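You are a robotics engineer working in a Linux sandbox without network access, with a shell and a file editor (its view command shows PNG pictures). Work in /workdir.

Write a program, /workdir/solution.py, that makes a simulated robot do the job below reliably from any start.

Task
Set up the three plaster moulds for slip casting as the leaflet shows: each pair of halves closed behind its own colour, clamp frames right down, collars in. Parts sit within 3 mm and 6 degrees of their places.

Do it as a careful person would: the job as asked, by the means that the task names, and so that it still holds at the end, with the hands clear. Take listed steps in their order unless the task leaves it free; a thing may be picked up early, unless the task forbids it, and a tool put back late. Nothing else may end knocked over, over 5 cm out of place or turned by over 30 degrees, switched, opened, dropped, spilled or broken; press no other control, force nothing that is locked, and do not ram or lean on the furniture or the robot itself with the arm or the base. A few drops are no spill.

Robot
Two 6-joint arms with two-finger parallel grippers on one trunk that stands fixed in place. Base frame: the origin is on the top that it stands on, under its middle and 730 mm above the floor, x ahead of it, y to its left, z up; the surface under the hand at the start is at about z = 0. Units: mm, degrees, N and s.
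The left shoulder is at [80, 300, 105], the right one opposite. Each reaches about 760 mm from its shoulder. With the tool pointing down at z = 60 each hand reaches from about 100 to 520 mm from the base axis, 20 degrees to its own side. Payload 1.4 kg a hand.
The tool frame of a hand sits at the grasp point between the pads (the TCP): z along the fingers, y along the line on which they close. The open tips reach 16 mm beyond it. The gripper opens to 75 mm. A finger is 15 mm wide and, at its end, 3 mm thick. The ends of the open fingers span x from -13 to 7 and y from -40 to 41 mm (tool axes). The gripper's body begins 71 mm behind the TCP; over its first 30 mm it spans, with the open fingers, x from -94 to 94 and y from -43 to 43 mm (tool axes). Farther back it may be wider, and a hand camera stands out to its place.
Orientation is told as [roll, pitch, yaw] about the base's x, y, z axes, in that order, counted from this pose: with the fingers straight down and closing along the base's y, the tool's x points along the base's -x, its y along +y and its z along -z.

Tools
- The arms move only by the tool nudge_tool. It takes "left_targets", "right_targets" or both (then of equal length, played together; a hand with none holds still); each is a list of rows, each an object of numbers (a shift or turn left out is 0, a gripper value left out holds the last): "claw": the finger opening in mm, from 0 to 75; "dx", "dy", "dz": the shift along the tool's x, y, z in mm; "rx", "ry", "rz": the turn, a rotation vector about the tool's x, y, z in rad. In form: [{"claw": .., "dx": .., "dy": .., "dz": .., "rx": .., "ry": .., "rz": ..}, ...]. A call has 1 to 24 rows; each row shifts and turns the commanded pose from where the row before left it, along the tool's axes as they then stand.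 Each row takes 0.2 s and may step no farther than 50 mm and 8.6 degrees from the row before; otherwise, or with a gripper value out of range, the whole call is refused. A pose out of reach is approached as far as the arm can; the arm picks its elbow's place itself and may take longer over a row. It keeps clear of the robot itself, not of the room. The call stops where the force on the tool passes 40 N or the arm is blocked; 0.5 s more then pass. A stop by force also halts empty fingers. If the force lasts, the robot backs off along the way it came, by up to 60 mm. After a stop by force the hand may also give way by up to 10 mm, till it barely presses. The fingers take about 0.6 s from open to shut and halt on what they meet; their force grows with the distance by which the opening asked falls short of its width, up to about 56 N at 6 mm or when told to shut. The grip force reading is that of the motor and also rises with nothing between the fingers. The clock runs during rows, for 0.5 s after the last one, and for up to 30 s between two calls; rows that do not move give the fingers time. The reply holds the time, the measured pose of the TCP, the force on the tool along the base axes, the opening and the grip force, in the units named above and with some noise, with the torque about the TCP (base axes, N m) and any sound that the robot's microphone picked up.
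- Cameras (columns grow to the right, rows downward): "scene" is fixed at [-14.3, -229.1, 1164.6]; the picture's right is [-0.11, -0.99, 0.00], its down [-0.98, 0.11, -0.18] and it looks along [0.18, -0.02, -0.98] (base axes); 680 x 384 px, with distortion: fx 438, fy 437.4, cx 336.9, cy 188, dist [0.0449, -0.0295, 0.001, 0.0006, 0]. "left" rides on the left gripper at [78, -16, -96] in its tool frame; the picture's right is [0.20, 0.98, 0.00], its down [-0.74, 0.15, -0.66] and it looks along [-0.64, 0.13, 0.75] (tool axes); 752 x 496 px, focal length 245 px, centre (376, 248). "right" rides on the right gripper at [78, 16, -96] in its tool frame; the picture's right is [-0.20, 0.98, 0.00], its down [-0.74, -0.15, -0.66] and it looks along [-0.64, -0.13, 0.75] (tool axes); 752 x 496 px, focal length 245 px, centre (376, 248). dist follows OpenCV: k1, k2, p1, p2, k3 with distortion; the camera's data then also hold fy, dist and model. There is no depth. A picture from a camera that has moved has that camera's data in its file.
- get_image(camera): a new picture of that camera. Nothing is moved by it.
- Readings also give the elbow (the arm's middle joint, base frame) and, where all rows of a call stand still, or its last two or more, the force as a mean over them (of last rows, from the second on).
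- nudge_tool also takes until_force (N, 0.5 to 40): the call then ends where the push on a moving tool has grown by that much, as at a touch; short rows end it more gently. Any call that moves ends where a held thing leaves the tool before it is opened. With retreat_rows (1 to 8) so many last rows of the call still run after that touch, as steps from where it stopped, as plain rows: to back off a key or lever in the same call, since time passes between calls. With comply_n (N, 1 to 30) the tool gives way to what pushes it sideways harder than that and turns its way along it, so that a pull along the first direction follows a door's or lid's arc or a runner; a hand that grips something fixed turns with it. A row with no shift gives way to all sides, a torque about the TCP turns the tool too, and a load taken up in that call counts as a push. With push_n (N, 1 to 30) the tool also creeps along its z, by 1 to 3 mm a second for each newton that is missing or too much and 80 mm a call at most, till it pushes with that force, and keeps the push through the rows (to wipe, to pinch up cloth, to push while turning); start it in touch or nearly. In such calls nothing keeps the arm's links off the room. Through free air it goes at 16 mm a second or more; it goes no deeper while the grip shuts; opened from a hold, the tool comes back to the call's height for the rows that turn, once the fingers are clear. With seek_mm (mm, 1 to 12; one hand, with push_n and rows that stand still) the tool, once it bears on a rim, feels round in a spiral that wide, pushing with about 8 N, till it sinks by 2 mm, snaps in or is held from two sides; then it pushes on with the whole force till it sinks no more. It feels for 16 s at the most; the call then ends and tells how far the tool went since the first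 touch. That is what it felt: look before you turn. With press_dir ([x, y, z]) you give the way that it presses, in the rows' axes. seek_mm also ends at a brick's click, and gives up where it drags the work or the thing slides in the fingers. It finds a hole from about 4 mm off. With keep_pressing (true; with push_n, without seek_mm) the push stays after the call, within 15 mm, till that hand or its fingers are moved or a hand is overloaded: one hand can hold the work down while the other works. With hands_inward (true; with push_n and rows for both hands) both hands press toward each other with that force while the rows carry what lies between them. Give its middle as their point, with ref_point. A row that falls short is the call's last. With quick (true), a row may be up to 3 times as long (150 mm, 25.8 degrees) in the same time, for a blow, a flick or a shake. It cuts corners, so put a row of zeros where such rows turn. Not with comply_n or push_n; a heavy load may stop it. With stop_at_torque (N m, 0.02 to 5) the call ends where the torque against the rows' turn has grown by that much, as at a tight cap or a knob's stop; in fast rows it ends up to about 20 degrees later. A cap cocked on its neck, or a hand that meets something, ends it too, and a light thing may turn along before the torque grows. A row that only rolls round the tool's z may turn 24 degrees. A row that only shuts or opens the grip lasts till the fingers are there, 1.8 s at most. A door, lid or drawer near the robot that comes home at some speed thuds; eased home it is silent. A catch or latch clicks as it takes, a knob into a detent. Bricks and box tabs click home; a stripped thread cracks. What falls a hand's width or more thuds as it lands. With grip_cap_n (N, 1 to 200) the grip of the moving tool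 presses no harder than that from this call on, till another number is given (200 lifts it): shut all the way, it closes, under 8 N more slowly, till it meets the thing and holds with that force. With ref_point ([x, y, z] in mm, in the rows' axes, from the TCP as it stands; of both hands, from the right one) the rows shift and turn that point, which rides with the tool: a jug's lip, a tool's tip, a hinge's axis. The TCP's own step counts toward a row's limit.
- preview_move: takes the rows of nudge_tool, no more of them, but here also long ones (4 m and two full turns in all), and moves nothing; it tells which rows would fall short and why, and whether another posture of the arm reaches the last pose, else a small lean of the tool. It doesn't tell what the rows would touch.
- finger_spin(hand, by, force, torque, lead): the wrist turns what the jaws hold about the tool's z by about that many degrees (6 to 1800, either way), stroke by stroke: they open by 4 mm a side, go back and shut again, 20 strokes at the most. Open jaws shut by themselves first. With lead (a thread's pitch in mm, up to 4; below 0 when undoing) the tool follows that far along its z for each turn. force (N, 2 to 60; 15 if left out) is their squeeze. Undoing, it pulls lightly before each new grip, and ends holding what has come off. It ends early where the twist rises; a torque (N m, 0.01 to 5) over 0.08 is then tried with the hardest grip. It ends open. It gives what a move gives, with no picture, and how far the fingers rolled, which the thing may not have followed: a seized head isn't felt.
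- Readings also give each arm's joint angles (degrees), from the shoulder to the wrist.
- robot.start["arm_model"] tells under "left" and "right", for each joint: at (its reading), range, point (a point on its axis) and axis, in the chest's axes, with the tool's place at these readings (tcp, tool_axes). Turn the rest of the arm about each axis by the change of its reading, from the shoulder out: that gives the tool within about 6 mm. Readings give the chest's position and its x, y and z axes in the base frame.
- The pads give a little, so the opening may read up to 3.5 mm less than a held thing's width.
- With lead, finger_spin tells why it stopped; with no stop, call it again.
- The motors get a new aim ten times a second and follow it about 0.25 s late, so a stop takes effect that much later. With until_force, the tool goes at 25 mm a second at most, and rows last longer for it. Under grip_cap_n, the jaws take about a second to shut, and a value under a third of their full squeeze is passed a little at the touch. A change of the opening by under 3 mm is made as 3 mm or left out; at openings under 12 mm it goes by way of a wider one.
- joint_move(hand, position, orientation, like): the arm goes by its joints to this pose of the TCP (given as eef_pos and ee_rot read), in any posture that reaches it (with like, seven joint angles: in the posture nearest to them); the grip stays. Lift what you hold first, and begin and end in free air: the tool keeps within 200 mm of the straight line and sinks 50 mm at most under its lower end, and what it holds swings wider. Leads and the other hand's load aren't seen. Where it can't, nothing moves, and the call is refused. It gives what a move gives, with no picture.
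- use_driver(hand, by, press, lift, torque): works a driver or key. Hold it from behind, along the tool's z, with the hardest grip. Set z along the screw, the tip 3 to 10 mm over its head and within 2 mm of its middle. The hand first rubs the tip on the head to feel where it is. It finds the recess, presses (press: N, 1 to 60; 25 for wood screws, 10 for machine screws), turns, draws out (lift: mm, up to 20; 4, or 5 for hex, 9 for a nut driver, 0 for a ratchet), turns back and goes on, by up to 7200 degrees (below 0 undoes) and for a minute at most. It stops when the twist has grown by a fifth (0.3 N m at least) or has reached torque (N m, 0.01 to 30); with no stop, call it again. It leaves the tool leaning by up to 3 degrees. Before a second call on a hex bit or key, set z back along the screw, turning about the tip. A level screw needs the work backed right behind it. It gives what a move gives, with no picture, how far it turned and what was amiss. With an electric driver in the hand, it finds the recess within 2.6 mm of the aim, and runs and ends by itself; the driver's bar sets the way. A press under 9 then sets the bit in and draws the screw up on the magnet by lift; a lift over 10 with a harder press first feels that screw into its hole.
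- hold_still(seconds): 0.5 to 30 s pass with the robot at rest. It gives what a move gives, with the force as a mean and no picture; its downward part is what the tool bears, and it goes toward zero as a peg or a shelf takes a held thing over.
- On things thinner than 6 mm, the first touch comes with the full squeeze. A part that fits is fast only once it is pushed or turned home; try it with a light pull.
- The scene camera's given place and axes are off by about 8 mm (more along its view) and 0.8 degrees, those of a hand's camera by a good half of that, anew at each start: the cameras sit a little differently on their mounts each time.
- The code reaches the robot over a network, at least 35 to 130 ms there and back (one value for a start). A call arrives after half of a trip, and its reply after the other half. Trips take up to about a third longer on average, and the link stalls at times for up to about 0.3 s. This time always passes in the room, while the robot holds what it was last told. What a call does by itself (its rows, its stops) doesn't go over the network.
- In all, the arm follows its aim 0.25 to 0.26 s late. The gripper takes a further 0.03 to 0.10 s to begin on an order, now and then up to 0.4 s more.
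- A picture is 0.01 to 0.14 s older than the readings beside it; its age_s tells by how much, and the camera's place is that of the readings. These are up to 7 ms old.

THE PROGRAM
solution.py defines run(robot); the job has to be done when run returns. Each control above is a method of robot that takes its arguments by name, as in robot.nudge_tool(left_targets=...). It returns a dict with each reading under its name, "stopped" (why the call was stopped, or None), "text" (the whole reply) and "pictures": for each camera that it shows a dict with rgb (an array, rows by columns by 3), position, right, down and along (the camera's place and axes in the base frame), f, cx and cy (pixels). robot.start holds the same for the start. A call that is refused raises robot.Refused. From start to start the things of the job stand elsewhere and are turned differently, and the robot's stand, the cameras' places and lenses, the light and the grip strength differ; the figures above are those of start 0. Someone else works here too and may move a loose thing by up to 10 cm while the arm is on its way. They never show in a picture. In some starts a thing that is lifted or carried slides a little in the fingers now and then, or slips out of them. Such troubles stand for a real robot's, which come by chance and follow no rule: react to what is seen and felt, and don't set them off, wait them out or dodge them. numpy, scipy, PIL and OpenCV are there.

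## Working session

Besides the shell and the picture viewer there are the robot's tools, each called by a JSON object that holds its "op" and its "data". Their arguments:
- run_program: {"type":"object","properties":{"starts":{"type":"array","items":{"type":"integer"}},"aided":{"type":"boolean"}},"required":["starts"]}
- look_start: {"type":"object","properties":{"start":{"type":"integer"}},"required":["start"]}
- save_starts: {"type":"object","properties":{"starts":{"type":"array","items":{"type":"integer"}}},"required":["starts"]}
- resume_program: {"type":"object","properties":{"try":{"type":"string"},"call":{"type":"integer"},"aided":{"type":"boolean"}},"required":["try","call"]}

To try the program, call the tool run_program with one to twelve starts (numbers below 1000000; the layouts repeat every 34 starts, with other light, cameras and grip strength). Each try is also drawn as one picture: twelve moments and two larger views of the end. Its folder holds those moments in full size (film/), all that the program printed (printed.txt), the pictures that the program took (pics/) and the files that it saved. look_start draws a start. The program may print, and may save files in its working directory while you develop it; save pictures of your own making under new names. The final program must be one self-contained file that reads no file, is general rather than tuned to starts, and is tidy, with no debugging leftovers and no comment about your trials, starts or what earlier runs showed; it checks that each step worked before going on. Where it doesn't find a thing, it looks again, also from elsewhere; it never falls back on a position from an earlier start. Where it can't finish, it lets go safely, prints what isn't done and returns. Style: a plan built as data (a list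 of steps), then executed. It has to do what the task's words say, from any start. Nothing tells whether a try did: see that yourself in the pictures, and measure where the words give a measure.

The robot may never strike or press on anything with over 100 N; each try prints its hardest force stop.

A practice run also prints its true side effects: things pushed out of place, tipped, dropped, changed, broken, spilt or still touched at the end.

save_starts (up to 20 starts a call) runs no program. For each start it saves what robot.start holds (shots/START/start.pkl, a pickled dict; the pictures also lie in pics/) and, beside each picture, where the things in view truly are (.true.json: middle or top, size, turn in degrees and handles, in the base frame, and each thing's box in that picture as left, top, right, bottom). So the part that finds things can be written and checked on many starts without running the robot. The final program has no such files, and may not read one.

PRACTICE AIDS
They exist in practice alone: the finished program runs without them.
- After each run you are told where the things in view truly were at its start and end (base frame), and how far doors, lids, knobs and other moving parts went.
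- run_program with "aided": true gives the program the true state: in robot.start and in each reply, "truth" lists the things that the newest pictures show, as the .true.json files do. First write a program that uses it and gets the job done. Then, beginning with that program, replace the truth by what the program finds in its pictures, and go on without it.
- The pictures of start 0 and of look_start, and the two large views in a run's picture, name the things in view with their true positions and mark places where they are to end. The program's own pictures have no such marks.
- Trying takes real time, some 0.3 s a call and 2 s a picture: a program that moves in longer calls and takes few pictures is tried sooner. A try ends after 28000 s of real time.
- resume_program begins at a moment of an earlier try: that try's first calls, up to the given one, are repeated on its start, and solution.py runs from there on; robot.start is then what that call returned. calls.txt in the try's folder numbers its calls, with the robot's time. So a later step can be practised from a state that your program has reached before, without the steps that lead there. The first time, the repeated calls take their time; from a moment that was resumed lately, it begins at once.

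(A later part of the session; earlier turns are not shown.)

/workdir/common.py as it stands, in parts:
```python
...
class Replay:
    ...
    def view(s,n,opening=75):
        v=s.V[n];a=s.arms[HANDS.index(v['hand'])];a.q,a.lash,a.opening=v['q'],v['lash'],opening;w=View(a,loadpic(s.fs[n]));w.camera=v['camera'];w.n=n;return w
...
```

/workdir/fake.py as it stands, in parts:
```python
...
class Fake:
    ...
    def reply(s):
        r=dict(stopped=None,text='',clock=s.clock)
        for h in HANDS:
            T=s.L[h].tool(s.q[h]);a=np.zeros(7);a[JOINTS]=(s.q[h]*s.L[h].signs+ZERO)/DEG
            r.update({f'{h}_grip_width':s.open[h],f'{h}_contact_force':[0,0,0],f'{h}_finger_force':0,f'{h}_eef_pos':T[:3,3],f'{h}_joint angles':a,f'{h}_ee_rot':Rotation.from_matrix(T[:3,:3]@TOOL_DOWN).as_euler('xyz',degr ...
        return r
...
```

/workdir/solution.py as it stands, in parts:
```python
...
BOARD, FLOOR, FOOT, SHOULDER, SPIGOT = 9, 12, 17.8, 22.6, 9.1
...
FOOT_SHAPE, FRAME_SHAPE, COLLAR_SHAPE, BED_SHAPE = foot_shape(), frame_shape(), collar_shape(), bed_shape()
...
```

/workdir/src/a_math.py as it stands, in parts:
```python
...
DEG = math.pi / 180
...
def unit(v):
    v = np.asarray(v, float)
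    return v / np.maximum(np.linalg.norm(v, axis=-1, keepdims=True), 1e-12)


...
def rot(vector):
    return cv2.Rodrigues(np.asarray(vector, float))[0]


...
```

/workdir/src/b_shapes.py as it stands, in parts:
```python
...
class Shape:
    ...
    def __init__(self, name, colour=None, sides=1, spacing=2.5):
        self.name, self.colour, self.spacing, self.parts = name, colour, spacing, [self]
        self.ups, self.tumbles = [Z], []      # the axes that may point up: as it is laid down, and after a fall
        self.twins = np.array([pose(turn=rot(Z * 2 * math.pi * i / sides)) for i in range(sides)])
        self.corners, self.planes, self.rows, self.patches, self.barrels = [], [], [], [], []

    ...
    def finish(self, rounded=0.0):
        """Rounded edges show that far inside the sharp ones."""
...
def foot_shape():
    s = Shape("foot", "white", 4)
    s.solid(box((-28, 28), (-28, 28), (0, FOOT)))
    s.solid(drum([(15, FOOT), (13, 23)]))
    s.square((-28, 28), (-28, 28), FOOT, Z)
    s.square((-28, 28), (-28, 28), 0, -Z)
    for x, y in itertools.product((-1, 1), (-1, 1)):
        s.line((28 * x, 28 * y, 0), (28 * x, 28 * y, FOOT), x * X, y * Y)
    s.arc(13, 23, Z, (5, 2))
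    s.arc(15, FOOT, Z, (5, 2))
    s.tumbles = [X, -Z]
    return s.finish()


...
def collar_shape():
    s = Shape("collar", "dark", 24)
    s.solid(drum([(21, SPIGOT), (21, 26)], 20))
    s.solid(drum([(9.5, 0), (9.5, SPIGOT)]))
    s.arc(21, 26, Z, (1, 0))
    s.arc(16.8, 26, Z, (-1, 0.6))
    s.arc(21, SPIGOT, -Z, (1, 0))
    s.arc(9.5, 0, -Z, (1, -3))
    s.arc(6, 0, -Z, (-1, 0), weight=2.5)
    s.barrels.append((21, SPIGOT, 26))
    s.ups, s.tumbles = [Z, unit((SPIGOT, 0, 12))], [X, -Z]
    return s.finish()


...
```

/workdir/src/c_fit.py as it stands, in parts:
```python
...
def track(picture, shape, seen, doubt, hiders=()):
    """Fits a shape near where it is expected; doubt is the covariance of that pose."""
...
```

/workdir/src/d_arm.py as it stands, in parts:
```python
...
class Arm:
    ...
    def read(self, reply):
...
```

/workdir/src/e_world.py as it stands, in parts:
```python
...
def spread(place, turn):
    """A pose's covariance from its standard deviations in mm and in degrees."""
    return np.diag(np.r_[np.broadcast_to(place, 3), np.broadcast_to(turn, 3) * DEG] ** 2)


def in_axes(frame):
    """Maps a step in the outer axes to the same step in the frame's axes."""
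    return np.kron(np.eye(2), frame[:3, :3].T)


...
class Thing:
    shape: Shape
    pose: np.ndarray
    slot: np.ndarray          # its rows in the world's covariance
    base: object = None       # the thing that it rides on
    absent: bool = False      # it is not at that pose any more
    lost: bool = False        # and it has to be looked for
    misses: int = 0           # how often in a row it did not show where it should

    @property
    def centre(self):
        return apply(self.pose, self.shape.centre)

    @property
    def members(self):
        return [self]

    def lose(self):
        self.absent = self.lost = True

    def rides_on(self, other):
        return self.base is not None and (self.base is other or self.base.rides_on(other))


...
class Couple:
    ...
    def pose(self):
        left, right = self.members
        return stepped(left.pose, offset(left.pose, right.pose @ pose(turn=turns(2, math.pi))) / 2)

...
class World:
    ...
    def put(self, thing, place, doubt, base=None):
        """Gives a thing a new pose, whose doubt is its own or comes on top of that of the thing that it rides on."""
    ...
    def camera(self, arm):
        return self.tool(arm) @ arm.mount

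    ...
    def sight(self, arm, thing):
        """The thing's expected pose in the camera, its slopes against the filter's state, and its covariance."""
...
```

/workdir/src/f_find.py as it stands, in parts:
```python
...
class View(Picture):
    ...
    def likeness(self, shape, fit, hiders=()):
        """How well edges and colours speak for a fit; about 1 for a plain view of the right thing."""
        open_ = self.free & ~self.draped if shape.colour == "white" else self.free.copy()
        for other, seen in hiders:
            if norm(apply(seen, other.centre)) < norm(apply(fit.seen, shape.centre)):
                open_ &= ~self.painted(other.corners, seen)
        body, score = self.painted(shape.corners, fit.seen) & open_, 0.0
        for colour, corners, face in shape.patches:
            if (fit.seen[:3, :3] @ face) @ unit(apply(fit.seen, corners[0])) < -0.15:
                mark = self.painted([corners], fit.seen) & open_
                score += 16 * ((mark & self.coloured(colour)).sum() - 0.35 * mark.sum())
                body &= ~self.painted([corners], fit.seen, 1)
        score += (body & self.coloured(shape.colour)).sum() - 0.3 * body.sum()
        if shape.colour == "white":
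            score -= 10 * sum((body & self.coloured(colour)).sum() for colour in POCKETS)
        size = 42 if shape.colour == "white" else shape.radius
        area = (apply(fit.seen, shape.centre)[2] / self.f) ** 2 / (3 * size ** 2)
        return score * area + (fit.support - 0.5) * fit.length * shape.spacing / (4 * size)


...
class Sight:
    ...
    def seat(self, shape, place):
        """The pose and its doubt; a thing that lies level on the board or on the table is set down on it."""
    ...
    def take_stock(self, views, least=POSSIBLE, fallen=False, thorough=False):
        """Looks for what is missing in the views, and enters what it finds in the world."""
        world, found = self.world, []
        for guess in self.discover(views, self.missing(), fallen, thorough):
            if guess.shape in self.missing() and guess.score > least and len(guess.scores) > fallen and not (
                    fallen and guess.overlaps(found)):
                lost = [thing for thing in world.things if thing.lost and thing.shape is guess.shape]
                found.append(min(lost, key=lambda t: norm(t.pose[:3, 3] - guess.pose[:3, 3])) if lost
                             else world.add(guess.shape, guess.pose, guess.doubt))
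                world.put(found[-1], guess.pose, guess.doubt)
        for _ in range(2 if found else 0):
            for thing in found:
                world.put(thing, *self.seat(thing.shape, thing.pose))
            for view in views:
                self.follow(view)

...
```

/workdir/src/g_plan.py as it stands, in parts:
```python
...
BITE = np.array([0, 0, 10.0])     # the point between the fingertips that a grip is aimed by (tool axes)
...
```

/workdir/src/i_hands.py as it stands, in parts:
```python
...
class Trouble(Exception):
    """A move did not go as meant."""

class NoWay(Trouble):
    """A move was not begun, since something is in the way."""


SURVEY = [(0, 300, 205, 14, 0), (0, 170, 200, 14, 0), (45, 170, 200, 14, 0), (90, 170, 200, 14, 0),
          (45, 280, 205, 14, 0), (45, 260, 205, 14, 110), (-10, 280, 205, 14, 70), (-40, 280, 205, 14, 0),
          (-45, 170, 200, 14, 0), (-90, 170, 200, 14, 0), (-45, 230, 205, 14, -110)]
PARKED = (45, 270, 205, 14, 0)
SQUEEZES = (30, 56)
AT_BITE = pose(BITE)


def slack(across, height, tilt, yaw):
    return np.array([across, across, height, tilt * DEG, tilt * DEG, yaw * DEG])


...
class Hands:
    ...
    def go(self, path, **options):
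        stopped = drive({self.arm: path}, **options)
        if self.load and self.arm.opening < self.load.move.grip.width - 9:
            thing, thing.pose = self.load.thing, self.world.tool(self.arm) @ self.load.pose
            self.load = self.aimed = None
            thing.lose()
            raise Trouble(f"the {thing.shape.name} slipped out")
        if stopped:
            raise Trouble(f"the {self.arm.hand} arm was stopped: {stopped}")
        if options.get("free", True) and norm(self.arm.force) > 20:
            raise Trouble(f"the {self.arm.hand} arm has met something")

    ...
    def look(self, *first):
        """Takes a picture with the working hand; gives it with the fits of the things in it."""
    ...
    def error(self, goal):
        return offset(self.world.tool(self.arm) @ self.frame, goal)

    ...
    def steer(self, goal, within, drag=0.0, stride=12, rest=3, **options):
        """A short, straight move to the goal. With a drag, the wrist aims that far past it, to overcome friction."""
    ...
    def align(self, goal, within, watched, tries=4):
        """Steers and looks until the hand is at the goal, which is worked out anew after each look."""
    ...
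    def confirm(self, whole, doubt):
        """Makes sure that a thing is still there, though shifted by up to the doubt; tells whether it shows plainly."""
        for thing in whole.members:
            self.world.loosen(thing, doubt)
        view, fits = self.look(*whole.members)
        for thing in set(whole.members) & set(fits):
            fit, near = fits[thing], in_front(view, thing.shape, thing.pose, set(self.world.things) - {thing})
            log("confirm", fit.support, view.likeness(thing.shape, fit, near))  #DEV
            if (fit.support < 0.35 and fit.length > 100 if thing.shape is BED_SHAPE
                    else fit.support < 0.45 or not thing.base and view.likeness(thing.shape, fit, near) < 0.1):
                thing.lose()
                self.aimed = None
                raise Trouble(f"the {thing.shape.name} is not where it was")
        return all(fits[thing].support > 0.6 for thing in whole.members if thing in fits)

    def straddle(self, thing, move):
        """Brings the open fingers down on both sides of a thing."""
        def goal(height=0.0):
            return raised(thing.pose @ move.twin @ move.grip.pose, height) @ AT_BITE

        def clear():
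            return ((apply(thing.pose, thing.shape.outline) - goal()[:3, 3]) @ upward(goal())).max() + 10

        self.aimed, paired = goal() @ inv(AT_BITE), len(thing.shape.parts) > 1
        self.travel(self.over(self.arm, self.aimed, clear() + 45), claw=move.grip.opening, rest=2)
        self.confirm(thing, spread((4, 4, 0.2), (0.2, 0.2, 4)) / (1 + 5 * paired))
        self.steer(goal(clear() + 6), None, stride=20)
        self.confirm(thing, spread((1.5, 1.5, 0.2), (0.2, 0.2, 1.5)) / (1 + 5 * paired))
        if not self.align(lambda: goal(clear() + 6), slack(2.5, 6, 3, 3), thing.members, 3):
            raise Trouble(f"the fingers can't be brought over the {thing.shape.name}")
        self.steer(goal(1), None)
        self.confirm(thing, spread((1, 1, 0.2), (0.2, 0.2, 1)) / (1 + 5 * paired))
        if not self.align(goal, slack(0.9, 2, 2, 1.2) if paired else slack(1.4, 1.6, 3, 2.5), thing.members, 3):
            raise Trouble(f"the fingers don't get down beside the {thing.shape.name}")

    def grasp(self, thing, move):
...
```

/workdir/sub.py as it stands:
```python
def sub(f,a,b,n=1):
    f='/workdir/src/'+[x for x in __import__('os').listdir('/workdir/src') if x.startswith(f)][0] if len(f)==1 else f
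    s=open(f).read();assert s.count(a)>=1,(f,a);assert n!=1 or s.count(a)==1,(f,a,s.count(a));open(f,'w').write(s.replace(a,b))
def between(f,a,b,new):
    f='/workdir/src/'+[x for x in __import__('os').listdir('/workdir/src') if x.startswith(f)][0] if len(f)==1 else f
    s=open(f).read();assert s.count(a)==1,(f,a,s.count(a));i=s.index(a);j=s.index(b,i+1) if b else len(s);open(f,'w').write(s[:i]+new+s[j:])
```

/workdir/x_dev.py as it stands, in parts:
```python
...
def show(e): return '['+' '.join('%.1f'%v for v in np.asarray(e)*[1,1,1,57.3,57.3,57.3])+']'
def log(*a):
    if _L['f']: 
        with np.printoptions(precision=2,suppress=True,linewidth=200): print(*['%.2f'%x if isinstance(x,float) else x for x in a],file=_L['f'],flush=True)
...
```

View /workdir/v/a.png

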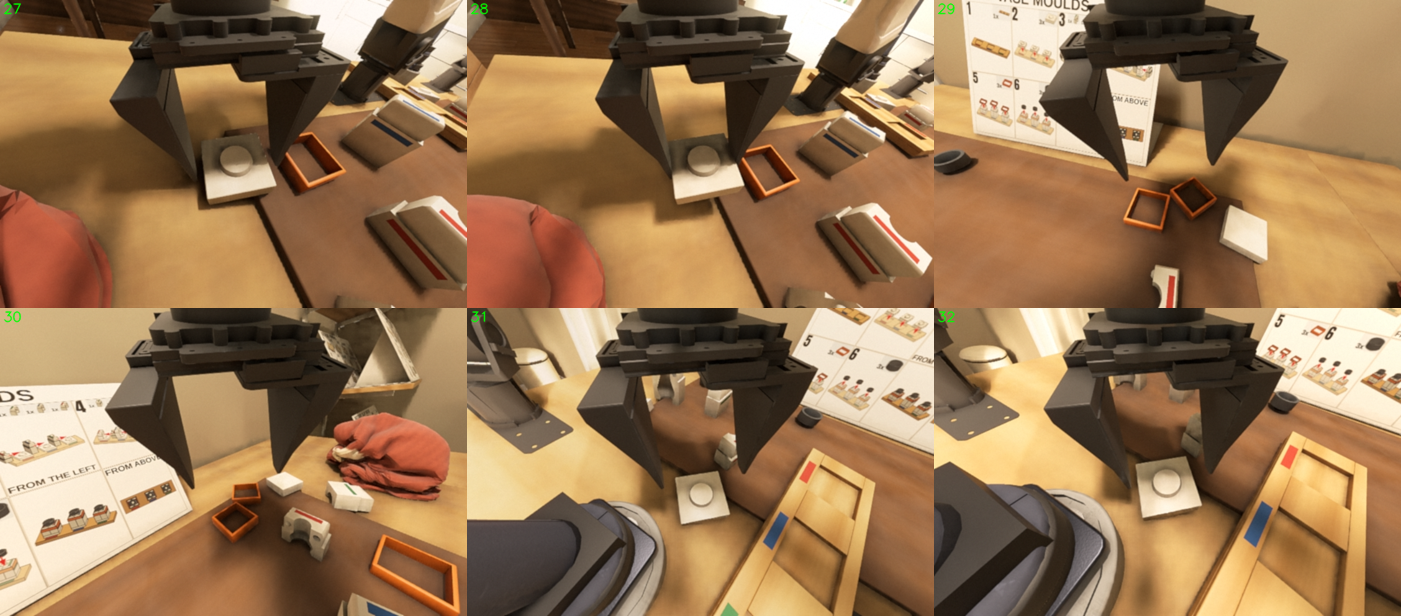

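```bash
cd /workdir && export OMP_NUM_THREADS=1 OPENBLAS_NUM_THREADS=1 && cat > t_flip4.py <<'E'
exec(open('/workdir/common.py').read())
def upend(shape,T):
    mid=shape.corners[0][:,2].mean();return T@pose(2*mid*Z,rot(math.pi*X))
R=Replay('017_start102')
for n in (29,30,43,44,45,46):
    fs=[f for f in R.V[n]['fits'] if f[0]=='foot']
    v=R.view(n,71)
    for f in fs:
        T=f[1];a,b=(track(v,FOOT_SHAPE,S_,spread(1,1)) for S_ in (T,upend(FOOT_SHAPE,T)))
        print(n,(v.camera@T)[:3,3].round(),round(a.support,2),round(b.support,2),round(v.likeness(FOOT_SHAPE,a),2),round(v.likeness(FOOT_SHAPE,b),2))
E
python t_flip4.py; sed -n 60,170p src/e_world.py; cat src/h_steps.py
```

```text
29 [ 391. -637.   11.] 0.71 0.94 1.04 1.32
30 [ 391. -639.   12.] 0.72 0.93 0.67 0.8
43 [ 389. -635.   14.] 0.72 0.97 0.9 1.19
44 [ 390. -635.   13.] 0.71 0.97 0.89 1.2
45 [ 390. -636.   13.] 0.72 0.94 0.88 1.15


class World:
    """A Kalman filter over the errors of both arms and the poses of all things."""

    def __init__(self, arms):
        self.arms, self.things = arms, []
        self.errors = {arm.hand: ERROR_MEANS.copy() for arm in arms}
        self.slots = {arm.hand: i * 30 + np.arange(30) for i, arm in enumerate(arms)}
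        self.last_postures = {arm.hand: arm.q for arm in arms}
        self.covariance = np.diag(np.tile(ERROR_SIGMAS.ravel() ** 2, len(arms)))

    def add(self, shape, place, doubt, base=None):
        size = len(self.covariance)
        self.covariance = np.pad(self.covariance, (0, 6))
        self.things.append(Thing(shape, place, size + np.arange(6)))
        self.put(self.things[-1], place, doubt, base)
        return self.things[-1]

    def put(self, thing, place, doubt, base=None):
        """Gives a thing a new pose, whose doubt is its own or comes on top of that of the thing that it rides on."""
        thing.pose, thing.base, thing.absent, thing.lost, thing.misses = place, base, False, False, 0
        self.covariance[thing.slot], self.covariance[:, thing.slot] = 0, 0
        if base:
            arm = lever(place[:3, 3] - base.pose[:3, 3])
            self.covariance[thing.slot] = arm @ self.covariance[base.slot]
            self.covariance[:, thing.slot] = self.covariance[:, base.slot] @ arm.T
        self.covariance[np.ix_(thing.slot, thing.slot)] += doubt

    def loosen(self, thing, doubt):
        """Allows that a thing has been moved, with all that rides on it."""
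        things = [thing, *(other for other in self.things if other.rides_on(thing))]
        rows = np.concatenate([other.slot for other in things])
        spreading = np.vstack([lever(other.pose[:3, 3] - thing.pose[:3, 3]) for other in things])
        self.covariance[np.ix_(rows, rows)] += spreading @ doubt @ spreading.T

    def tool(self, arm, q=None):
        """The tool's true pose now, or in another posture with the play in its middle."""
        offsets, play, stand, hand, rest = self.errors[arm.hand]
        plain = arm.linkage.tool((arm.q - play * arm.lash if q is None else q) + offsets)
        return stepped(plain, lever(plain[:3, 3] - arm.linkage.base) @ stand + in_axes(plain).T @ hand + rest)

    def camera(self, arm):
        return self.tool(arm) @ arm.mount

    def posture(self, arm, goal, frame=np.eye(4), slack=None):
        """The posture that truly brings a frame that rides on the tool to the goal.

        Given some slack, the big joints, which move by jerks, stay at rest where the others will do.
        """
        offsets = self.errors[arm.hand][0]
        fresh = arm.linkage.solve(goal @ inv(frame)) - offsets
        tries = [] if slack is None else [(arm.link, [3, 4, 5]), (arm.link, [1, 3, 4, 5])]
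        weights = np.ones(6) if slack is None else 1 / slack
        for q, joints in [*tries, (fresh if np.isfinite(fresh).all() else arm.link, list(range(6)))]:
            q = q.copy()
            for _ in range(5):
                tool = self.tool(arm, q)
                error = weights * offset(tool @ frame, goal)
                slopes = weights[:, None] * (lever(tool[:3, :3] @ frame[:3, 3]) @ arm.linkage.jacobian(q + offsets))
                q[joints] += np.linalg.lstsq(slopes[:, joints], error, rcond=None)[0].clip(-0.3, 0.3)
            if np.abs(error).max() < 0.75 and arm.linkage.room(q) > 2 * DEG:
                break
        return q

    def advance(self, arm):
        """Lets the part of the arm's error that can't be foreseen fade as the arm moves."""
        travel = np.abs(arm.q - self.last_postures[arm.hand])
        self.last_postures[arm.hand] = arm.q
        kept, rows = math.exp(-travel.sum() / (40 * DEG) - 0.004), self.slots[arm.hand][24:]
        self.errors[arm.hand][4] *= kept
        self.covariance[rows] *= kept
        self.covariance[:, rows] *= kept
        loose = arm.linkage.jacobian(arm.q) * np.minimum(travel + 0.03 * DEG, 0.6 * ERROR_MEANS[1])
        self.covariance[np.ix_(rows, rows)] += (1 - kept ** 2) * np.diag(ERROR_SIGMAS[4] ** 2) + loose @ loose.T

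    def sight(self, arm, thing):
        """The thing's expected pose in the camera, its slopes against the filter's state, and its covariance."""
        tool, joints = self.tool(arm), arm.linkage.jacobian(arm.q)
        own = np.hstack([joints, -joints * arm.lash, lever(tool[:3, 3] - arm.linkage.base), in_axes(tool).T, np.eye(6)])
        camera = tool @ arm.mount
        slopes = np.zeros((6, len(self.covariance)))
        slopes[:, thing.slot] = in_axes(camera)
        slopes[:, self.slots[arm.hand]] = -in_axes(camera) @ lever(thing.pose[:3, 3] - tool[:3, 3]) @ own
        seen = inv(camera) @ thing.pose
        blur = spread(0.1 + norm(seen[:3, 3]) ** 2 / 150000, 0.15 if thing.shape.radius > 100 else 0.5)
        return seen, slopes, slopes @ self.covariance @ slopes.T + blur

    def observe(self, arm, thing, fit):
        """Takes in a fit; one that the filter would not have believed counts less."""
        seen, slopes, doubt = self.sight(arm, thing)
        pull = fit.pull - fit.info @ offset(fit.seen, seen)
        force = np.linalg.solve(np.eye(6) + fit.info @ doubt, pull)
        doubt = doubt * max(1.0, force @ doubt @ force / 25)
        gain = self.covariance @ slopes.T @ np.linalg.inv(np.eye(6) + fit.info @ doubt)
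        change = gain @ pull
        self.covariance -= gain @ fit.info @ slopes @ self.covariance
        self.covariance = (self.covariance + self.covariance.T) / 2
        for other in self.arms:
            self.errors[other.hand] += change[self.slots[other.hand]].reshape(5, 6)
            other.play = self.errors[other.hand][1].clip(0.03 * DEG, DEG)
        for other in self.things:
            other.pose = stepped(other.pose, change[other.slot])


# ---------------------------------------------------------------- the plan

@dataclass(frozen=True)
class Step:
    """One part to be put in its place on the bed; without a part, a last look at a mould."""
    stage: str
    colour: str
    shape: Shape = None
    height: float = 0.0       # of its place over the bed's underside
    fits: str = ""            # the earlier stage that it is lined up with
    give: float = 0.0         # how far it may be set off from that part, toward its place on the bed
    turned: bool = False
    depth: float = 0.0        # how far it sinks into or over what takes it
    play: float = np.inf      # how far it can lie to the side in there
    tries: tuple = ()         # how much farther from the camera each try at that is aimed, as distance shows least
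    slide: float = 0.0        # how far it is slid along the bed
    gap: float = 0.0          # and how much of that way is left for when the pair is closed

    @property
    def place(self):
        return pose((POCKETS[self.colour], 0, self.height), turns(2, math.pi * self.turned))

    @property
    def pairs(self):
        return self.shape in PAIR_SHAPES.values()

    def __str__(self):
        return f"{self.stage} of the {self.colour} mould"


def leaflet_steps():
    """The leaflet's steps in their order; within each, the three moulds may be served in any order."""
    base = FLOOR + FOOT
    return [
        [Step("foot", c, FOOT_SHAPE, FLOOR, depth=6, play=1, tries=(0, 0, 0.6, -0.6, 0)) for c in POCKETS],
        [Step("left half", c, HALF_SHAPES[c], base, "foot", 0.7, slide=8, gap=0.9) for c in POCKETS],
        [Step("right half", c, HALF_SHAPES[c], base, "left half", turned=True, slide=9, gap=2.4) for c in POCKETS],
        [Step("closed pair", c, PAIR_SHAPES[c], base, "foot", 1.0) for c in POCKETS],
        [Step("frame", c, FRAME_SHAPE, base + HEIGHTS[c] - SHOULDER, "closed pair", 0.3,
              depth=SHOULDER, play=0.75, tries=(0, -1.3, 1.3)) for c in POCKETS],
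        [Step("collar", c, COLLAR_SHAPE, base + HEIGHTS[c] - SPIGOT, "closed pair", 0.5,
              depth=SPIGOT, play=1, tries=(0, -1.3, 1.3, 0, -2.3)) for c in POCKETS],
        [Step("check", c) for c in POCKETS],
    ]


def ending(router, step, goal, mould):
    """The ways to hold the part as it goes into its place; mould holds the parts already there."""
    terrain = Terrain(router.sight, [*router.thing.members, *mould])
    ways = (-step.gap, 0, 0), (-step.gap - step.slide, 0, step.depth)
    costs = np.maximum(*(router.costs(goal @ pose(way), terrain) for way in ways))
    top = step.shape.outline[:, 2].max()
    for g, grip in enumerate(router.grips):
        lean = angle(grip.pose[:3, 2], -Z)
        costs[:, :, g] += np.inf if lean > 41 * DEG or grip.cost >= FETCH else (lean / (25 * DEG)) ** 2
        if step.turned:
            beside, above = overhang(grip, step.shape, top - SHOULDER + 1), overhang(grip, step.shape, top)
            costs[:, :, g] += np.inf if beside > 4.5 else 1.5 * max(0, beside + 1.5) + (above > -1)
    return Holds(goal, costs)
```

```bash
cd /workdir && export OMP_NUM_THREADS=1 OPENBLAS_NUM_THREADS=1 && cat src/d_arm.py && grep -n "" runs/023_start244/log.txt | sed -n '/DO foot.* 5[0-9]\. *14[0-9]/,+32p' | cut -c1-260 | head -70
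```

```text
# ---------------------------------------------------------------- the arms

JOINTS = [0, 1, 3, 4, 5, 6]
ZERO = np.array([0, 0, 0, 0, 90, 0]) * DEG
STRETCHED = 24 * DEG              # with the elbow any straighter, the arm can't be trusted to go where it is told
LEAST_REVERSAL = np.array([0.1, 0.15, 0.15, 0.1, 0.12, 0.3]) * DEG
SHYNESS = np.array([0, 0, 0, 0.08, 0.12, 0.08]) * DEG     # a wrist joint that turns back had better fall short


def turns(axis, angles):
    """Rotation matrices about one of the base axes, for an array of angles."""
    c, s = np.cos(angles), np.sin(angles)
    i, j = (axis + 1) % 3, (axis + 2) % 3
    matrices = np.zeros(np.shape(angles) + (3, 3))
    matrices[..., axis, axis] = 1
    matrices[..., i, i], matrices[..., j, j], matrices[..., j, i], matrices[..., i, j] = c, c, s, -s
    return matrices


class Linkage:
    """An arm's geometry. Its joints: swing, shoulder, elbow, wrist pitch, wrist tilt and roll."""

    def __init__(self, model, chest):
        points, axes = np.array(model["point"])[JOINTS] + chest, np.array(model["axis"])[JOINTS]
        tool = np.array(model["tool_axes"]).T
        mirror = np.sign(axes[0, 2])
        self.signs = np.array([mirror, 1, 1, 1, mirror, mirror])
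        q = self.joints(model["at"])
        self.limits = np.sort((np.array(model["range"])[JOINTS].T * DEG - ZERO) * self.signs, axis=0)
        self.limits[0, 2] = max(self.limits[0, 2], STRETCHED)
        self.base = points[0] * (1, 1, 0)
        flat = (points - self.base) @ turns(2, q[0])
        self.shoulder = flat[1] * (1, 0, 1)
        pitches = turns(1, np.cumsum(q[1:4]))
        self.links = [(flat[i + 2] - flat[i + 1]) @ pitches[i] * keep
                      for i, keep in enumerate([(0, 0, 1), (1, 0, 1), (0, 0, 1)])]
        wrist = self.base + turns(2, q[0]) @ (self.shoulder + sum(p @ link for p, link in zip(pitches, self.links)))
        self.tip = (np.array(model["tcp"]) + chest - wrist) @ tool * (1, 0, 1)

    def joints(self, reading):
        return (np.array(reading)[JOINTS] * DEG - ZERO) * self.signs

    def chain(self, q):
        """The shoulder, elbow and two wrist points, and the tool's pose; q may hold many postures."""
        swing = turns(2, q[..., 0])
        points = [self.base + swing @ self.shoulder]
        for i, link in enumerate(self.links):
            frame = swing @ turns(1, q[..., 1:i + 2].sum(-1))
            points.append(points[-1] + frame @ link)
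        tool = np.zeros(q.shape[:-1] + (4, 4))
        tool[..., :3, :3] = frame @ turns(0, q[..., 4]) @ turns(2, q[..., 5])
        tool[..., :3, 3], tool[..., 3, 3] = points[-1] + tool[..., :3, :3] @ self.tip, 1
        return np.stack(points, -2), tool

    def tool(self, q):
        return self.chain(q)[1]

    def jacobian(self, q):
        """The tool's step for a turn of each joint."""
        points, tool = self.chain(q)
        swing = turns(2, q[0])
        axes = np.array([Z, swing[:, 1], swing[:, 1], swing[:, 1], swing @ turns(1, q[1:4].sum())[:, 0], tool[:3, 2]])
        return np.vstack([np.cross(axes, tool[:3, 3] - np.vstack([self.base, points, points[-1]])).T, axes.T])

    def solve(self, tool):
        """The posture for a pose of the tool (or many); not a number where it is too far."""
        turn = tool[..., :3, :3]
        wrist = tool[..., :3, 3] - turn @ self.tip - self.base
        swing = np.arctan2(wrist[..., 1], wrist[..., 0])
        rest = turns(2, -swing) @ turn
        pitch = np.arctan2(rest[..., 0, 2], rest[..., 2, 2]) % (2 * math.pi)
        upper, fore, last = (norm(link) for link in self.links)
        out = np.hypot(wrist[..., 0], wrist[..., 1]) - last * np.sin(pitch) - self.shoulder[0]
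        up = wrist[..., 2] - last * np.cos(pitch) - self.shoulder[2]
        with np.errstate(invalid="ignore"):
            bend = np.arccos((out ** 2 + up ** 2 - upper ** 2 - fore ** 2) / (2 * upper * fore))
        shoulder = np.arctan2(out, up) - np.arctan2(fore * np.sin(bend), upper + fore * np.cos(bend))
        elbow = bend - math.atan2(self.links[1][0], self.links[1][2])
        return np.stack([swing, shoulder, elbow, pitch - shoulder - elbow, np.arcsin(-rest[..., 1, 2].clip(-1, 1)),
                         np.arctan2(rest[..., 1, 0], rest[..., 1, 1])], -1)

    def room(self, q):
        """How far a posture stays from the ends of the joints; below zero where it can't be taken."""
        return np.nan_to_num(np.minimum(q - self.limits[0], self.limits[1] - q).min(-1), nan=-1.0)


def as_rows(tools):
    return [dict(zip(("dx", "dy", "dz", "rx", "ry", "rz"), map(float, offset(np.eye(4), inv(a) @ b))))
            for a, b in zip(tools, tools[1:])]


class Arm:
    """Drives one arm by postures, and makes up for the friction that leaves each joint short of its aim."""

    def __init__(self, robot, hand):
        self.robot, self.hand = robot, hand
        self.linkage = Linkage(robot.start["arm_model"][hand], np.array(robot.start["chest position"]))
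        self.q = self.linkage.joints(robot.start[f"{hand}_joint angles"])
        self.lash, self.heading, self.play = np.zeros(6), np.zeros(6), np.full(6, 0.1 * DEG)
        self.read(robot.start)
        self.aim, self.shunned, self.risks = self.q.copy(), [], []
        self.friction = np.array([0.27, 0.97, 0.84, 0.56, 0.62, 0.52]) * DEG
        self.doubt = np.diag(np.repeat([0.6, 0.08], 6) * DEG) ** 2
        picture = Picture(robot.start["pictures"][hand])
        self.mount = find_mount(picture, hand, self.opening, inv(self.linkage.tool(self.q)) @ picture.camera)
        self.gains = find_gains(picture)

    def read(self, reply):
        self.clock = reply["clock"]
        self.opening, self.force, place, rpy, angles = (reply[f"{self.hand}_{name}"] for name in (
            "grip_width", "contact_force", "eef_pos", "ee_rot", "joint angles"))
        tool = pose(place, Rotation.from_euler("xyz", rpy, degrees=True).as_matrix() @ TOOL_DOWN)
        q = self.linkage.joints(angles)
        weights = np.array([1, 1, 1, 1 / DEG, 1 / DEG, 1 / DEG]) ** 2
        slopes = self.linkage.jacobian(q)
        q += np.linalg.solve(slopes.T * weights @ slopes + np.eye(6) / DEG ** 2,
                             slopes.T * weights @ offset(self.linkage.tool(q), tool))
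        self.reach(q)

    def reach(self, q):
        """Notes a new posture, and on which side of its play it leaves each joint."""
        self.lash, self.q = np.clip(self.lash + (q - self.q) / self.play, -1, 1), q

    @property
    def link(self):
        """The posture of the links, which trail their motors by the play."""
        return self.q - self.play * self.lash

    def burden(self, q):
        """By how much each joint's friction is scaled in a posture: the shoulder's grows with the reach."""
        reach = norm((self.linkage.chain(q)[0][-1] - self.linkage.base)[:2])
        return np.array([1, max(0.35, reach / 330), 1, 1, 1, 1])

    def rows(self, path, stride):
        """The rows that lead the links through the postures; the slack is taken up before the first leg.

        Without any postures, the rows ease off, so that the arm presses on nothing.
        """
        aims, q = [self.aim], self.link
        if not path:
            aims, self.heading = list(np.linspace(self.aim, self.within(self.q), 3)), np.zeros(6)
        for goal in path:
            turning = (goal - q) * self.heading < 0
            moves = np.abs(goal - q) > np.where(turning, LEAST_REVERSAL, 0.03 * DEG)
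            self.heading = np.where(moves, np.sign(goal - q), self.heading)
            lead = self.friction * self.burden(goal) + self.play - SHYNESS * turning
            lead = np.where(moves, lead * self.heading, aims[-1] - q)
            goal = np.where(moves, goal, q)
            if len(aims) == 1 and 0.4 * DEG < np.abs(q + lead - aims[-1]).max() < 4 * DEG:
                aims.append(self.within(q + 0.15 * (aims[-1] - q) + 0.85 * lead))
            start, end = aims[-1], self.within(goal + lead)
            count = 1
            while True:
                leg = np.linspace(start, end, count + 1)
                tools = self.linkage.tool(leg)
                steps = np.array([offset(a, b) for a, b in zip(tools, tools[1:])])
                excess = max(np.linalg.norm(steps[:, :3], axis=1).max() / stride,
                             np.linalg.norm(steps[:, 3:], axis=1).max() / (8.3 * DEG))
                if excess <= 1:
                    break
                count = max(count + 1, math.ceil(count * excess))
            aims.extend(leg[1:])
            q = goal
        self.aim = aims[-1].copy()
        return as_rows(self.linkage.tool(np.array(aims)))

    def preview(self, path, claw=None):
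        """What the robot says of a path of postures, without moving."""
        knots, count = [self.aim, *path], 24 // len(path)
        legs = [np.linspace(a, b, count, endpoint=False) for a, b in zip(knots, knots[1:])]
        rows = as_rows(self.linkage.tool(np.vstack([*legs, path[-1]])))
        if claw is not None:
            rows[0]["claw"] = float(claw)
        text = self.robot.preview_move(**{f"{self.hand}_targets": rows})["text"]
        if "short" in text: log("preview", text[:300])  #DEV
        return text

    def within(self, q):
        return np.clip(q, self.linkage.limits[0] + 1.5 * DEG, self.linkage.limits[1] - 1.5 * DEG)

    def learn(self, before, settled, free):
        """After a move in free air, mends the idea of the aim and of the friction by how far each joint trails."""
        travel, linkage, burden = np.abs(self.q - before), self.linkage, self.burden(self.q)
        carry = np.eye(12)
        carry[:6, :6] = np.linalg.solve(linkage.jacobian(self.q), lever(
            linkage.tool(self.q)[:3, 3] - linkage.tool(before)[:3, 3]) @ linkage.jacobian(before))
        self.doubt = carry @ self.doubt @ carry.T + np.diag(np.repeat([1, 0.02], 6)) * DEG ** 2 * (
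            0.001 + 0.015 * travel.sum())
        for joint, heading in enumerate(self.heading if free else ()):
            behind, band = self.aim[joint] - self.q[joint], self.friction[joint] * burden[joint]
            if travel[joint] < 0.25 * DEG or self.lash[joint] * heading <= 0:
                heading = np.sign(behind)
                if abs(behind) < band:
                    continue
            slope, surprise = np.kron([1, heading * burden[joint]], np.eye(6)[joint]), behind - heading * band
            noise = (0.1 * DEG + min(0.1 * DEG if settled else 0.3 * DEG, 0.02 * travel[joint])) ** 2
            self.doubt[joint, joint] += max(0, surprise ** 2 / 4 - noise - slope @ self.doubt @ slope)
            gain = self.doubt @ slope / (slope @ self.doubt @ slope + noise)
            self.aim -= gain[:6] * surprise
            self.friction += gain[6:] * surprise
            self.doubt -= np.outer(gain, slope @ self.doubt)


def drive(paths, stride=45, claw=None, rest=0, free=True, **options):
    """Plays paths of postures, one for each arm given, at once; tells why the move was stopped, if it was."""
    before = {arm: arm.q for arm in paths}
    rows = {arm: arm.rows(path, stride) for arm, path in paths.items()}
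    count = max(1, max(map(len, rows.values())) + rest)
    for own in rows.values():
        own.extend({} for _ in range(count - len(own)))
        if claw is not None:
            own[0]["claw"] = float(claw)
    robot = next(iter(paths)).robot
    for first in range(0, count, 24):
        targets = {f"{arm.hand}_targets": own[first:first + 24] for arm, own in rows.items()}
        try:
            reply = robot.nudge_tool(**targets, **options)
        except robot.Refused as refusal:
            reply = {**robot.hold_still(seconds=0.5), "stopped": f"refused ({refusal})"}
        stopped = reply["stopped"] or ("out of reach" if "out of reach" in reply["text"] else None)
        if stopped:
            break
    for arm, path in paths.items():
        for passed in path[:-1]:
            arm.reach(passed)
        arm.read(reply)
        arm.behind = arm.aim - arm.q  #DEV
        if stopped:
            arm.aim, arm.heading = arm.q.copy(), np.zeros(6)
            arm.doubt[:6, :6] += np.eye(6) * (0.7 * DEG) ** 2
        arm.learn(before[arm], rest > 2, free and rest > 1 and not stopped and norm(arm.force) < 8)
    log_drive(paths, count, reply)  #DEV
    return stopped
```

```bash
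cd /workdir && grep -n "== DO\|== TROUBLE\|== risk" runs/023_start244/log.txt | cut -c1-170 | sed -n 1,60p; awk '/== DO foot/{c++} c==3||c==4' runs/023_start244/log.txt | cut -c1-330 | head -60
```

```text
26:== risk right [ 207. -220.   34.] [ 0.  0. -1.] 0
27:== risk right [169.   6.  45.] [-0. -0. -1.] 0
28:== risk left [169.   6.  45.] [-0. -0. -1.] 0
29:== risk left [ 43. 145.  25.] [-0.  0. -1.] 0
30:== risk left [ 41. 145.  26.] [ 0.2 -0.  -1. ] 0
31:== DO foot of the blue mould right True 0.00 [ 207. -220.   20.] 0 56
96:== DO foot of the green mould left True 1.00 [245. 408.  20.] 10 56
177:== risk left [169.   6.  46.] [-0. -0. -1.] 0
178:== DO foot of the red mould left True 2.60 [ 43. 145.  12.] 0 56
194:== TROUBLE the left arm was stopped: out of reach
198:== risk left [ 41. 144.  26.] [-0. -0. -1.] 0
199:== DO foot of the red mould left True 2.70 [ 41. 144.  12.] 0 56
215:== TROUBLE the left arm was stopped: out of reach
219:== risk left [ 45. 144.  27.] [-0.4  0.  -0.9] 0
220:== risk left [170.   8.  46.] [-0.2 -0.3 -0.9] 0
221:== DO foot of the red mould left True 4.20 [ 41. 144.  12.] 20 56
237:== TROUBLE the left arm was stopped: out of reach
241:== risk left [ 37. 145.  27.] [ 0.3 -0.  -0.9] 0
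242:== DO foot of the red mould left True 4.30 [ 41. 145.  12.] 20 56
258:== TROUBLE the left arm was stopped: out of reach
260:== DO foot of the red mould left True 4.70 [ 41. 144.  12.] 0 56
276:== TROUBLE the left arm was stopped: out of reach
278:== DO foot of the red mould left True 5.10 [ 41. 145.  12.] 0 56
294:== TROUBLE the left arm was stopped: out of reach
299:== risk right [ 41. 145.  26.] [-0. -0. -1.] inf
301:== risk right [ 43. 144.  26.] [-0.2  0.  -1. ] inf
303:== risk left [ 41. 145.  26.] [-0. -0. -1.] inf
305:== risk right [ 43. 144.  26.] [-0.2  0.  -1. ] inf
307:== risk right [ 40. 145.  26.] [ 0.2 -0.  -1. ] inf
308:== risk left [ 38. 145.  27.] [ 0.3 -0.  -0.9] 0
309:== risk left [171.   3.  46.] [-0.3  0.1 -0.9] 0
310:== DO foot of the red mould left True 5.70 [ 41. 145.  12.] 20 56
329:== TROUBLE the left arm was stopped: out of reach
334:== risk right [ 41. 145.  29.] [-0. -0. -1.] inf
336:== risk right [ 42. 145.  30.] [-0.2  0.  -1. ] inf
338:== risk left [ 41. 145.  29.] [-0. -0. -1.] inf
340:== risk right [ 42. 145.  30.] [-0.2  0.  -1. ] inf
342:== risk right [ 44. 145.  27.] [-0.4  0.  -0.9] inf
344:== risk left [ 44. 145.  27.] [-0.4  0.  -0.9] inf
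346:== risk right [ 39. 145.  30.] [ 0.2 -0.  -1. ] inf
347:== DO foot of the red mould left True 6.70 [ 40. 145.  13.] 20 56
363:== TROUBLE the left arm was stopped: out of reach
368:== risk right [ 44. 145.  27.] [-0.4  0.  -0.9] inf
369:== DO foot of the red mould left True 6.80 [ 40. 145.  13.] 20 56
385:== TROUBLE the left arm was stopped: out of reach
390:== risk right [ 45. 143.  29.] [-0.4  0.  -0.9] inf
392:== risk right [ 45. 143.  29.] [-0.4  0.  -0.9] inf
393:== DO foot of the red mould left True 7.20 [ 41. 144.  12.] 0 56
409:== TROUBLE the left arm was stopped: out of reach
411:== DO foot of the red mould left True 7.50 [ 41. 144.  12.] 0 56
423:== TROUBLE the left arm was stopped: out of reach
428:== risk right [ 47. 144.  27.] [-0.5  0.1 -0.9] inf
429:== risk left [ 25. 146.  24.] [-0. -0. -1.] 0
430:== DO foot of the red mould left False 7.70 [ 41. 144.  12.] 0 56
446:== TROUBLE the left arm was stopped: out of reach
== DO foot of the red mould left True 2.60 [ 43. 145.  12.] 0 56
travel left [array([248., 491., 202.]), array([ 33., 134., 120.]), array([ 33., 134.,  93.])]
  drive l 36 t184.0 F [ 0 -1  1] w71.1 behind [ 0.3  0.2  0.4 -0.2  0.2  1.1] h [-1 -1  1 -1  1  1] 
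look 53 foot:77 bed:91
confirm 0.78 1.07
steer [-0.5 -2.2 -41.0 0.3 0.3 -0.2] [  0.5    2.11   8.13 -10.08   0.41   0.67] 
  drive l 8 t186.5 F [-1  0  1] w71.1 behind [-0.1  0.4  1.  -0.6  0.8  0.3] h [ 1  1  1 -1  1  1] 
look 54 foot:81 bed:98
confirm 0.82 1.15
aligned [-1.2 2.4 -1.4 0.2 0.2 0.1]
steer [-1.2 2.3 -24.5 0.2 0.2 0.1] [-0.44  1.46  4.88 -6.3   0.27 -0.53] 
  drive l 7 t188.8 F [ 0 -1  2] w70.9 behind [-0.4  0.5  1.1 -0.   0.8 -0.7] h [-1  1  1 -1  1 -1] 
look 55 foot:79 bed:98
confirm 0.79 1.04
steer [0.2 5.5 -3.5 1.0 0.1 0.2] [ 0.    1.35  0.    0.66  0.62 -0.3 ] 
  drive l 5 t190.1 F [ 0 -1  2] w70.9 behind [-0.3  1.4  0.8  1.3  1.2 -0.8] h [0 0 0 0 0 0] left hand out of reach, approached as far as the arm can: row 2 (row 2: the arm would meet the robot's body; short by 6.0 mm and 2.0 degrees)
== TROUBLE the left arm was stopped: out of reach
  drive l 7 t192.1 F [ 0  0 -1] w71.1 behind [-0.4 -0.9 -2.1  0.  -0.2 -0.4] h [ 0 -1 -1  1  0  0] 
travel left [array([ 33., 136., 120.]), array([251., 491., 205.]), array([251., 491., 205.])]
  drive l 35 t201.2 F [-2 -2 -2] w75.0 behind [-0.   0.9 -1.1  0.3  0.2 -0.9] h [ 1  1 -1  1 -1 -1] 
== risk left [ 41. 144.  26.] [-0. -0. -1.] 0
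== DO foot of the red mould left True 2.70 [ 41. 144.  12.] 0 56
travel left [array([247., 492., 204.]), array([ 35., 134., 120.]), array([ 35., 134.,  94.])]
  drive l 22 t206.7 F [ 0 -1  0] w71.1 behind [-0.  -0.5  0.8 -0.9 -0.1 -0.3] h [-1 -1  1 -1  1 -1] 
look 56 foot:88 bed:95 board:69
confirm 0.89 1.32
steer [4.7 -1.3 -39.3 0.3 -0.0 -0.4] [ 1.38  2.3   7.74 -9.69 -0.04  1.76] 
  drive l 7 t209.0 F [0 0 0] w71.1 behind [ 0.6  0.1  0.4 -0.4  0.4  0.9] h [ 1  1  1 -1  1  1] 
look 57 foot:85 bed:97 board:77
confirm 0.85 1.24
aligned [1.9 -1.0 1.5 -0.4 -0.4 -0.1]
steer [1.9 -1.1 -21.7 -0.4 -0.4 -0.1] [ 0.15  1.49  4.18 -6.14 -0.34  0.28] 
  drive l 6 t211.1 F [ 0 -1  3] w70.9 behind [-0.2  0.4  1.2  0.2 -0.8  0.4] h [ 1  1  1 -1 -1  1] 
look 58 foot:86 bed:97 board:79
confirm 0.86 1.20
steer [-1.9 7.1 -3.4 1.5 0.0 -0.2] [0.   1.62 0.   1.06 0.23 0.37] 
  drive l 5 t212.2 F [ 0 -2  4] w70.9 behind [0.1 2.  0.9 1.6 0.8 1. ] h [0 0 0 0 0 0] left hand out of reach, approached as far as the arm can: row 1 (row 1: the arm would meet the robot's body; short by 3.0 mm and 1.0 degrees)
== TROUBLE the left arm was stopped: out of reach
  drive l 7 t214.4 F [-1  1 -1] w71.1 behind [ 0.2 -0.9 -1.9  0.1  0.3  0.1] h [ 1 -1 -1  1  0  1] 
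travel left [array([ 39., 136., 120.]), array([251., 491., 205.]), array([251., 491., 205.])]
  drive l 21 t220.3 F [-2 -2 -2] w75.0 behind [ 0.3  0.7  0.1  0.3 -0.4  0.9] h [ 1  1 -1  1 -1  1] 
== risk left [ 45. 144.  27.] [-0.4  0.  -0.9] 0
== risk left [170.   8.  46.] [-0.2 -0.3 -0.9] 0
```

```bash
cd /workdir && export OMP_NUM_THREADS=1 OPENBLAS_NUM_THREADS=1 && python - <<'E'
exec(open('/workdir/sub.py').read())
sub('b','''        self.ups, self.tumbles = [Z], []      # the axes that may point up: as it is laid down, and after a fall
''','''        self.ups, self.tumbles = [Z], []      # the axes that may point up: as it is laid down, and after a fall
        self.upturn = None                    # the turn upside down, if that leaves its outline much the same
''')
sub('b','''    s.tumbles = [X, -Z]
    return s.finish()''','''    s.tumbles, s.upturn = [X, -Z], pose(FOOT * Z, rot(math.pi * X))
    return s.finish()''')
sub('b','''    s.ups, s.tumbles = [Z, unit((SPIGOT, 0, 12))], [X, -Z]
''','''    s.ups, s.tumbles, s.upturn = [Z, unit((SPIGOT, 0, 12))], [X, -Z], pose((SPIGOT + 26) * Z, rot(math.pi * X))
''')
sub('e','''    misses: int = 0 ''','''    fell: bool = False        # it may have come to lie any way up
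    misses: int = 0 ''')
sub('f','''        return score * area + (fit.support - 0.5) * fit.length * shape.spacing / (4 * size)
''','''        seldom = 0.11 * ((self.camera @ fit.seen)[2, 2] < -0.7)      # few things land upside down
        return score * area + (fit.support - 0.5) * fit.length * shape.spacing / (4 * size) - seldom

    def belies(self, shape, fit, hiders):
        """Whether the thing plainly lies the other way up than the fit has it."""
        if shape.upturn is None:
            return False
        other = track(self, shape, fit.seen @ shape.upturn, spread(1, 1), hiders)
        return self.likeness(shape, other, hiders) > self.likeness(shape, fit, hiders) + 0.05
''')
sub('f','''        for _ in range(2 if found else 0):
            for thing in found:
''','''                found[-1].fell = fallen
        for _ in range(2 if found else 0):
            for thing in found:
''')
sub('i','''class NoWay(Trouble):
    """A move was not begun, since something is in the way."""
''','''class NoWay(Trouble):
    """A move was not begun, since something is in the way."""


class Balk(Trouble):
    """A move fell short, since the robot would not go any farther."""
''')
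sub('i','''            raise Trouble(f"the {self.arm.hand} arm was stopped: {stopped}")''','''            raise (Balk if stopped == OUT_OF_REACH else Trouble)(f"the {self.arm.hand} arm was stopped: {stopped}")''')
sub('d','''        stopped = reply["stopped"] or ("out of reach" if "out of reach" in reply["text"] else None)''','''        stopped = reply["stopped"] or (OUT_OF_REACH if OUT_OF_REACH in reply["text"] else None)''')
sub('d','''JOINTS = [0, 1, 3, 4, 5, 6]
''','''OUT_OF_REACH = "out of reach"
JOINTS = [0, 1, 3, 4, 5, 6]
''')
sub('i','''                raise Trouble(f"the {thing.shape.name} is not where it was")
''','''                raise Trouble(f"the {thing.shape.name} is not where it was")
            if thing.fell and not thing.base and view.belies(thing.shape, fit, near):
                self.world.put(thing, *self.sight.seat(thing.shape, thing.pose @ thing.shape.upturn))
                self.aimed = None
                raise Trouble(f"the {thing.shape.name} lies the other way up")
''')
sub('i','''        self.steer(goal(1), None)
        self.confirm(thing, spread((1, 1, 0.2), (0.2, 0.2, 1)) / (1 + 5 * paired))
        if not self.align(goal, slack(0.9, 2, 2, 1.2) if paired else slack(1.4, 1.6, 3, 2.5), thing.members, 3):
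            raise Trouble(f"the fingers don't get down beside the {thing.shape.name}")
''','''        within = slack(0.9, 2, 2, 1.2) if paired else slack(1.4, 1.6, 3, 2.5)
        try:
            self.steer(goal(1), None)
            self.confirm(thing, spread((1, 1, 0.2), (0.2, 0.2, 1)) / (1 + 5 * paired))
            if self.align(goal, within, thing.members, 3):
                return
        except Balk:
            self.look(*thing.members)
        if paired or (np.abs(in_axes(goal()) @ self.error(goal())) > NEAR_ENOUGH).any():
            raise Trouble(f"the fingers don't get down beside the {thing.shape.name}")
        log("== NEAR ENOUGH", show(in_axes(goal()) @ self.error(goal())))  #DEV
''')
sub('i','''AT_BITE = pose(BITE)
''','''AT_BITE = pose(BITE)
NEAR_ENOUGH = np.array([5, 7.5, 4.5, 5 * DEG, 7 * DEG, 6 * DEG])      # for the fingers to shut on a thing (tool axes)
''')
E
grep -n "steer\|DO foot" runs/023_start244/log.txt | awk -F: '$1>177' | grep -B1 "DO foot" | cut -c1-120; grep -n "out of reach" runs/023_start2{38,56}/log.txt | cut -c1-300
```

```text
178:== DO foot of the red mould left True 2.60 [ 43. 145.  12.] 0 56
--
192:steer [0.2 5.5 -3.5 1.0 0.1 0.2] [ 0.    1.35  0.    0.66  0.62 -0.3 ] 
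199:== DO foot of the red mould left True 2.70 [ 41. 144.  12.] 0 56
--
213:steer [-1.9 7.1 -3.4 1.5 0.0 -0.2] [0.   1.62 0.   1.06 0.23 0.37] 
221:== DO foot of the red mould left True 4.20 [ 41. 144.  12.] 20 56
--
235:steer [-0.8 4.3 -2.8 0.6 0.1 0.1] [0.   1.22 0.   0.58 0.24 0.06] 
242:== DO foot of the red mould left True 4.30 [ 41. 145.  12.] 20 56
--
256:steer [1.6 5.8 -3.5 1.5 -0.2 0.6] [ 0.    1.43  0.    0.98 -0.02 -0.69] 
260:== DO foot of the red mould left True 4.70 [ 41. 144.  12.] 0 56
--
274:steer [-0.2 5.8 -3.6 1.1 0.0 -0.0] [ 0.    1.32  0.    0.74  0.78 -0.14] 
278:== DO foot of the red mould left True 5.10 [ 41. 145.  12.] 0 56
--
292:steer [1.0 6.7 -3.6 1.4 -0.4 -0.3] [ 0.    1.41  0.    0.92 -0.63  0.38] 
310:== DO foot of the red mould left True 5.70 [ 41. 145.  12.] 20 56
--
327:steer [0.6 4.4 -2.3 0.4 0.4 1.1] [ 0.    0.87  0.    0.37  0.67 -1.28] 
347:== DO foot of the red mould left True 6.70 [ 40. 145.  13.] 20 56
--
361:steer [0.6 5.3 -2.5 1.4 -0.2 -0.0] [ 0.    1.04  0.    0.87 -0.19  0.09] 
369:== DO foot of the red mould left True 6.80 [ 40. 145.  13.] 20 56
--
383:steer [-0.2 6.5 -2.7 1.4 -0.3 -0.1] [0.   1.03 0.   1.05 0.52 0.09] 
393:== DO foot of the red mould left True 7.20 [ 41. 144.  12.] 0 56
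--
407:steer [-1.5 6.1 -4.0 1.4 0.0 0.1] [ 0.    1.37  0.    0.67  1.18 -0.18] 
411:== DO foot of the red mould left True 7.50 [ 41. 144.  12.] 0 56
--
421:steer [0.5 -1.8 -20.6 -1.0 -0.2 0.3] [-0.02  0.93  4.27 -6.17 -0.03 -0.34] 
430:== DO foot of the red mould left False 7.70 [ 41. 144.  12.] 0 56
runs/023_start238/log.txt:810:  drive l 5 t729.4 F [ 0 -1  1] w70.9 behind [-0.2  1.5  0.1 -0.2  0.8  1.6] h [0 0 0 0 0 0] left hand out of reach, approached as far as the arm can: row 2 (row 2: joint 6 at its end (1 is at the shoulder); short by 6.0 mm and 2.0 degrees)
runs/023_start238/log.txt:811:== TROUBLE the left arm was stopped: out of reach
runs/023_start256/log.txt:1610:  drive l 18 t1214.4 F [3 4 0] w74.7 behind [  2.3 -10.2  13.4  -4.1   4.8 -28.3] h [0 0 0 0 0 0] left hand out of reach, approached as far as the arm can: row 10 (row 10: joint 4 at its end (1 is at the shoulder); short by 9.0 mm and 7.0 degrees)
runs/023_start256/log.txt:1611:== TROUBLE the left arm was stopped: out of reach
```

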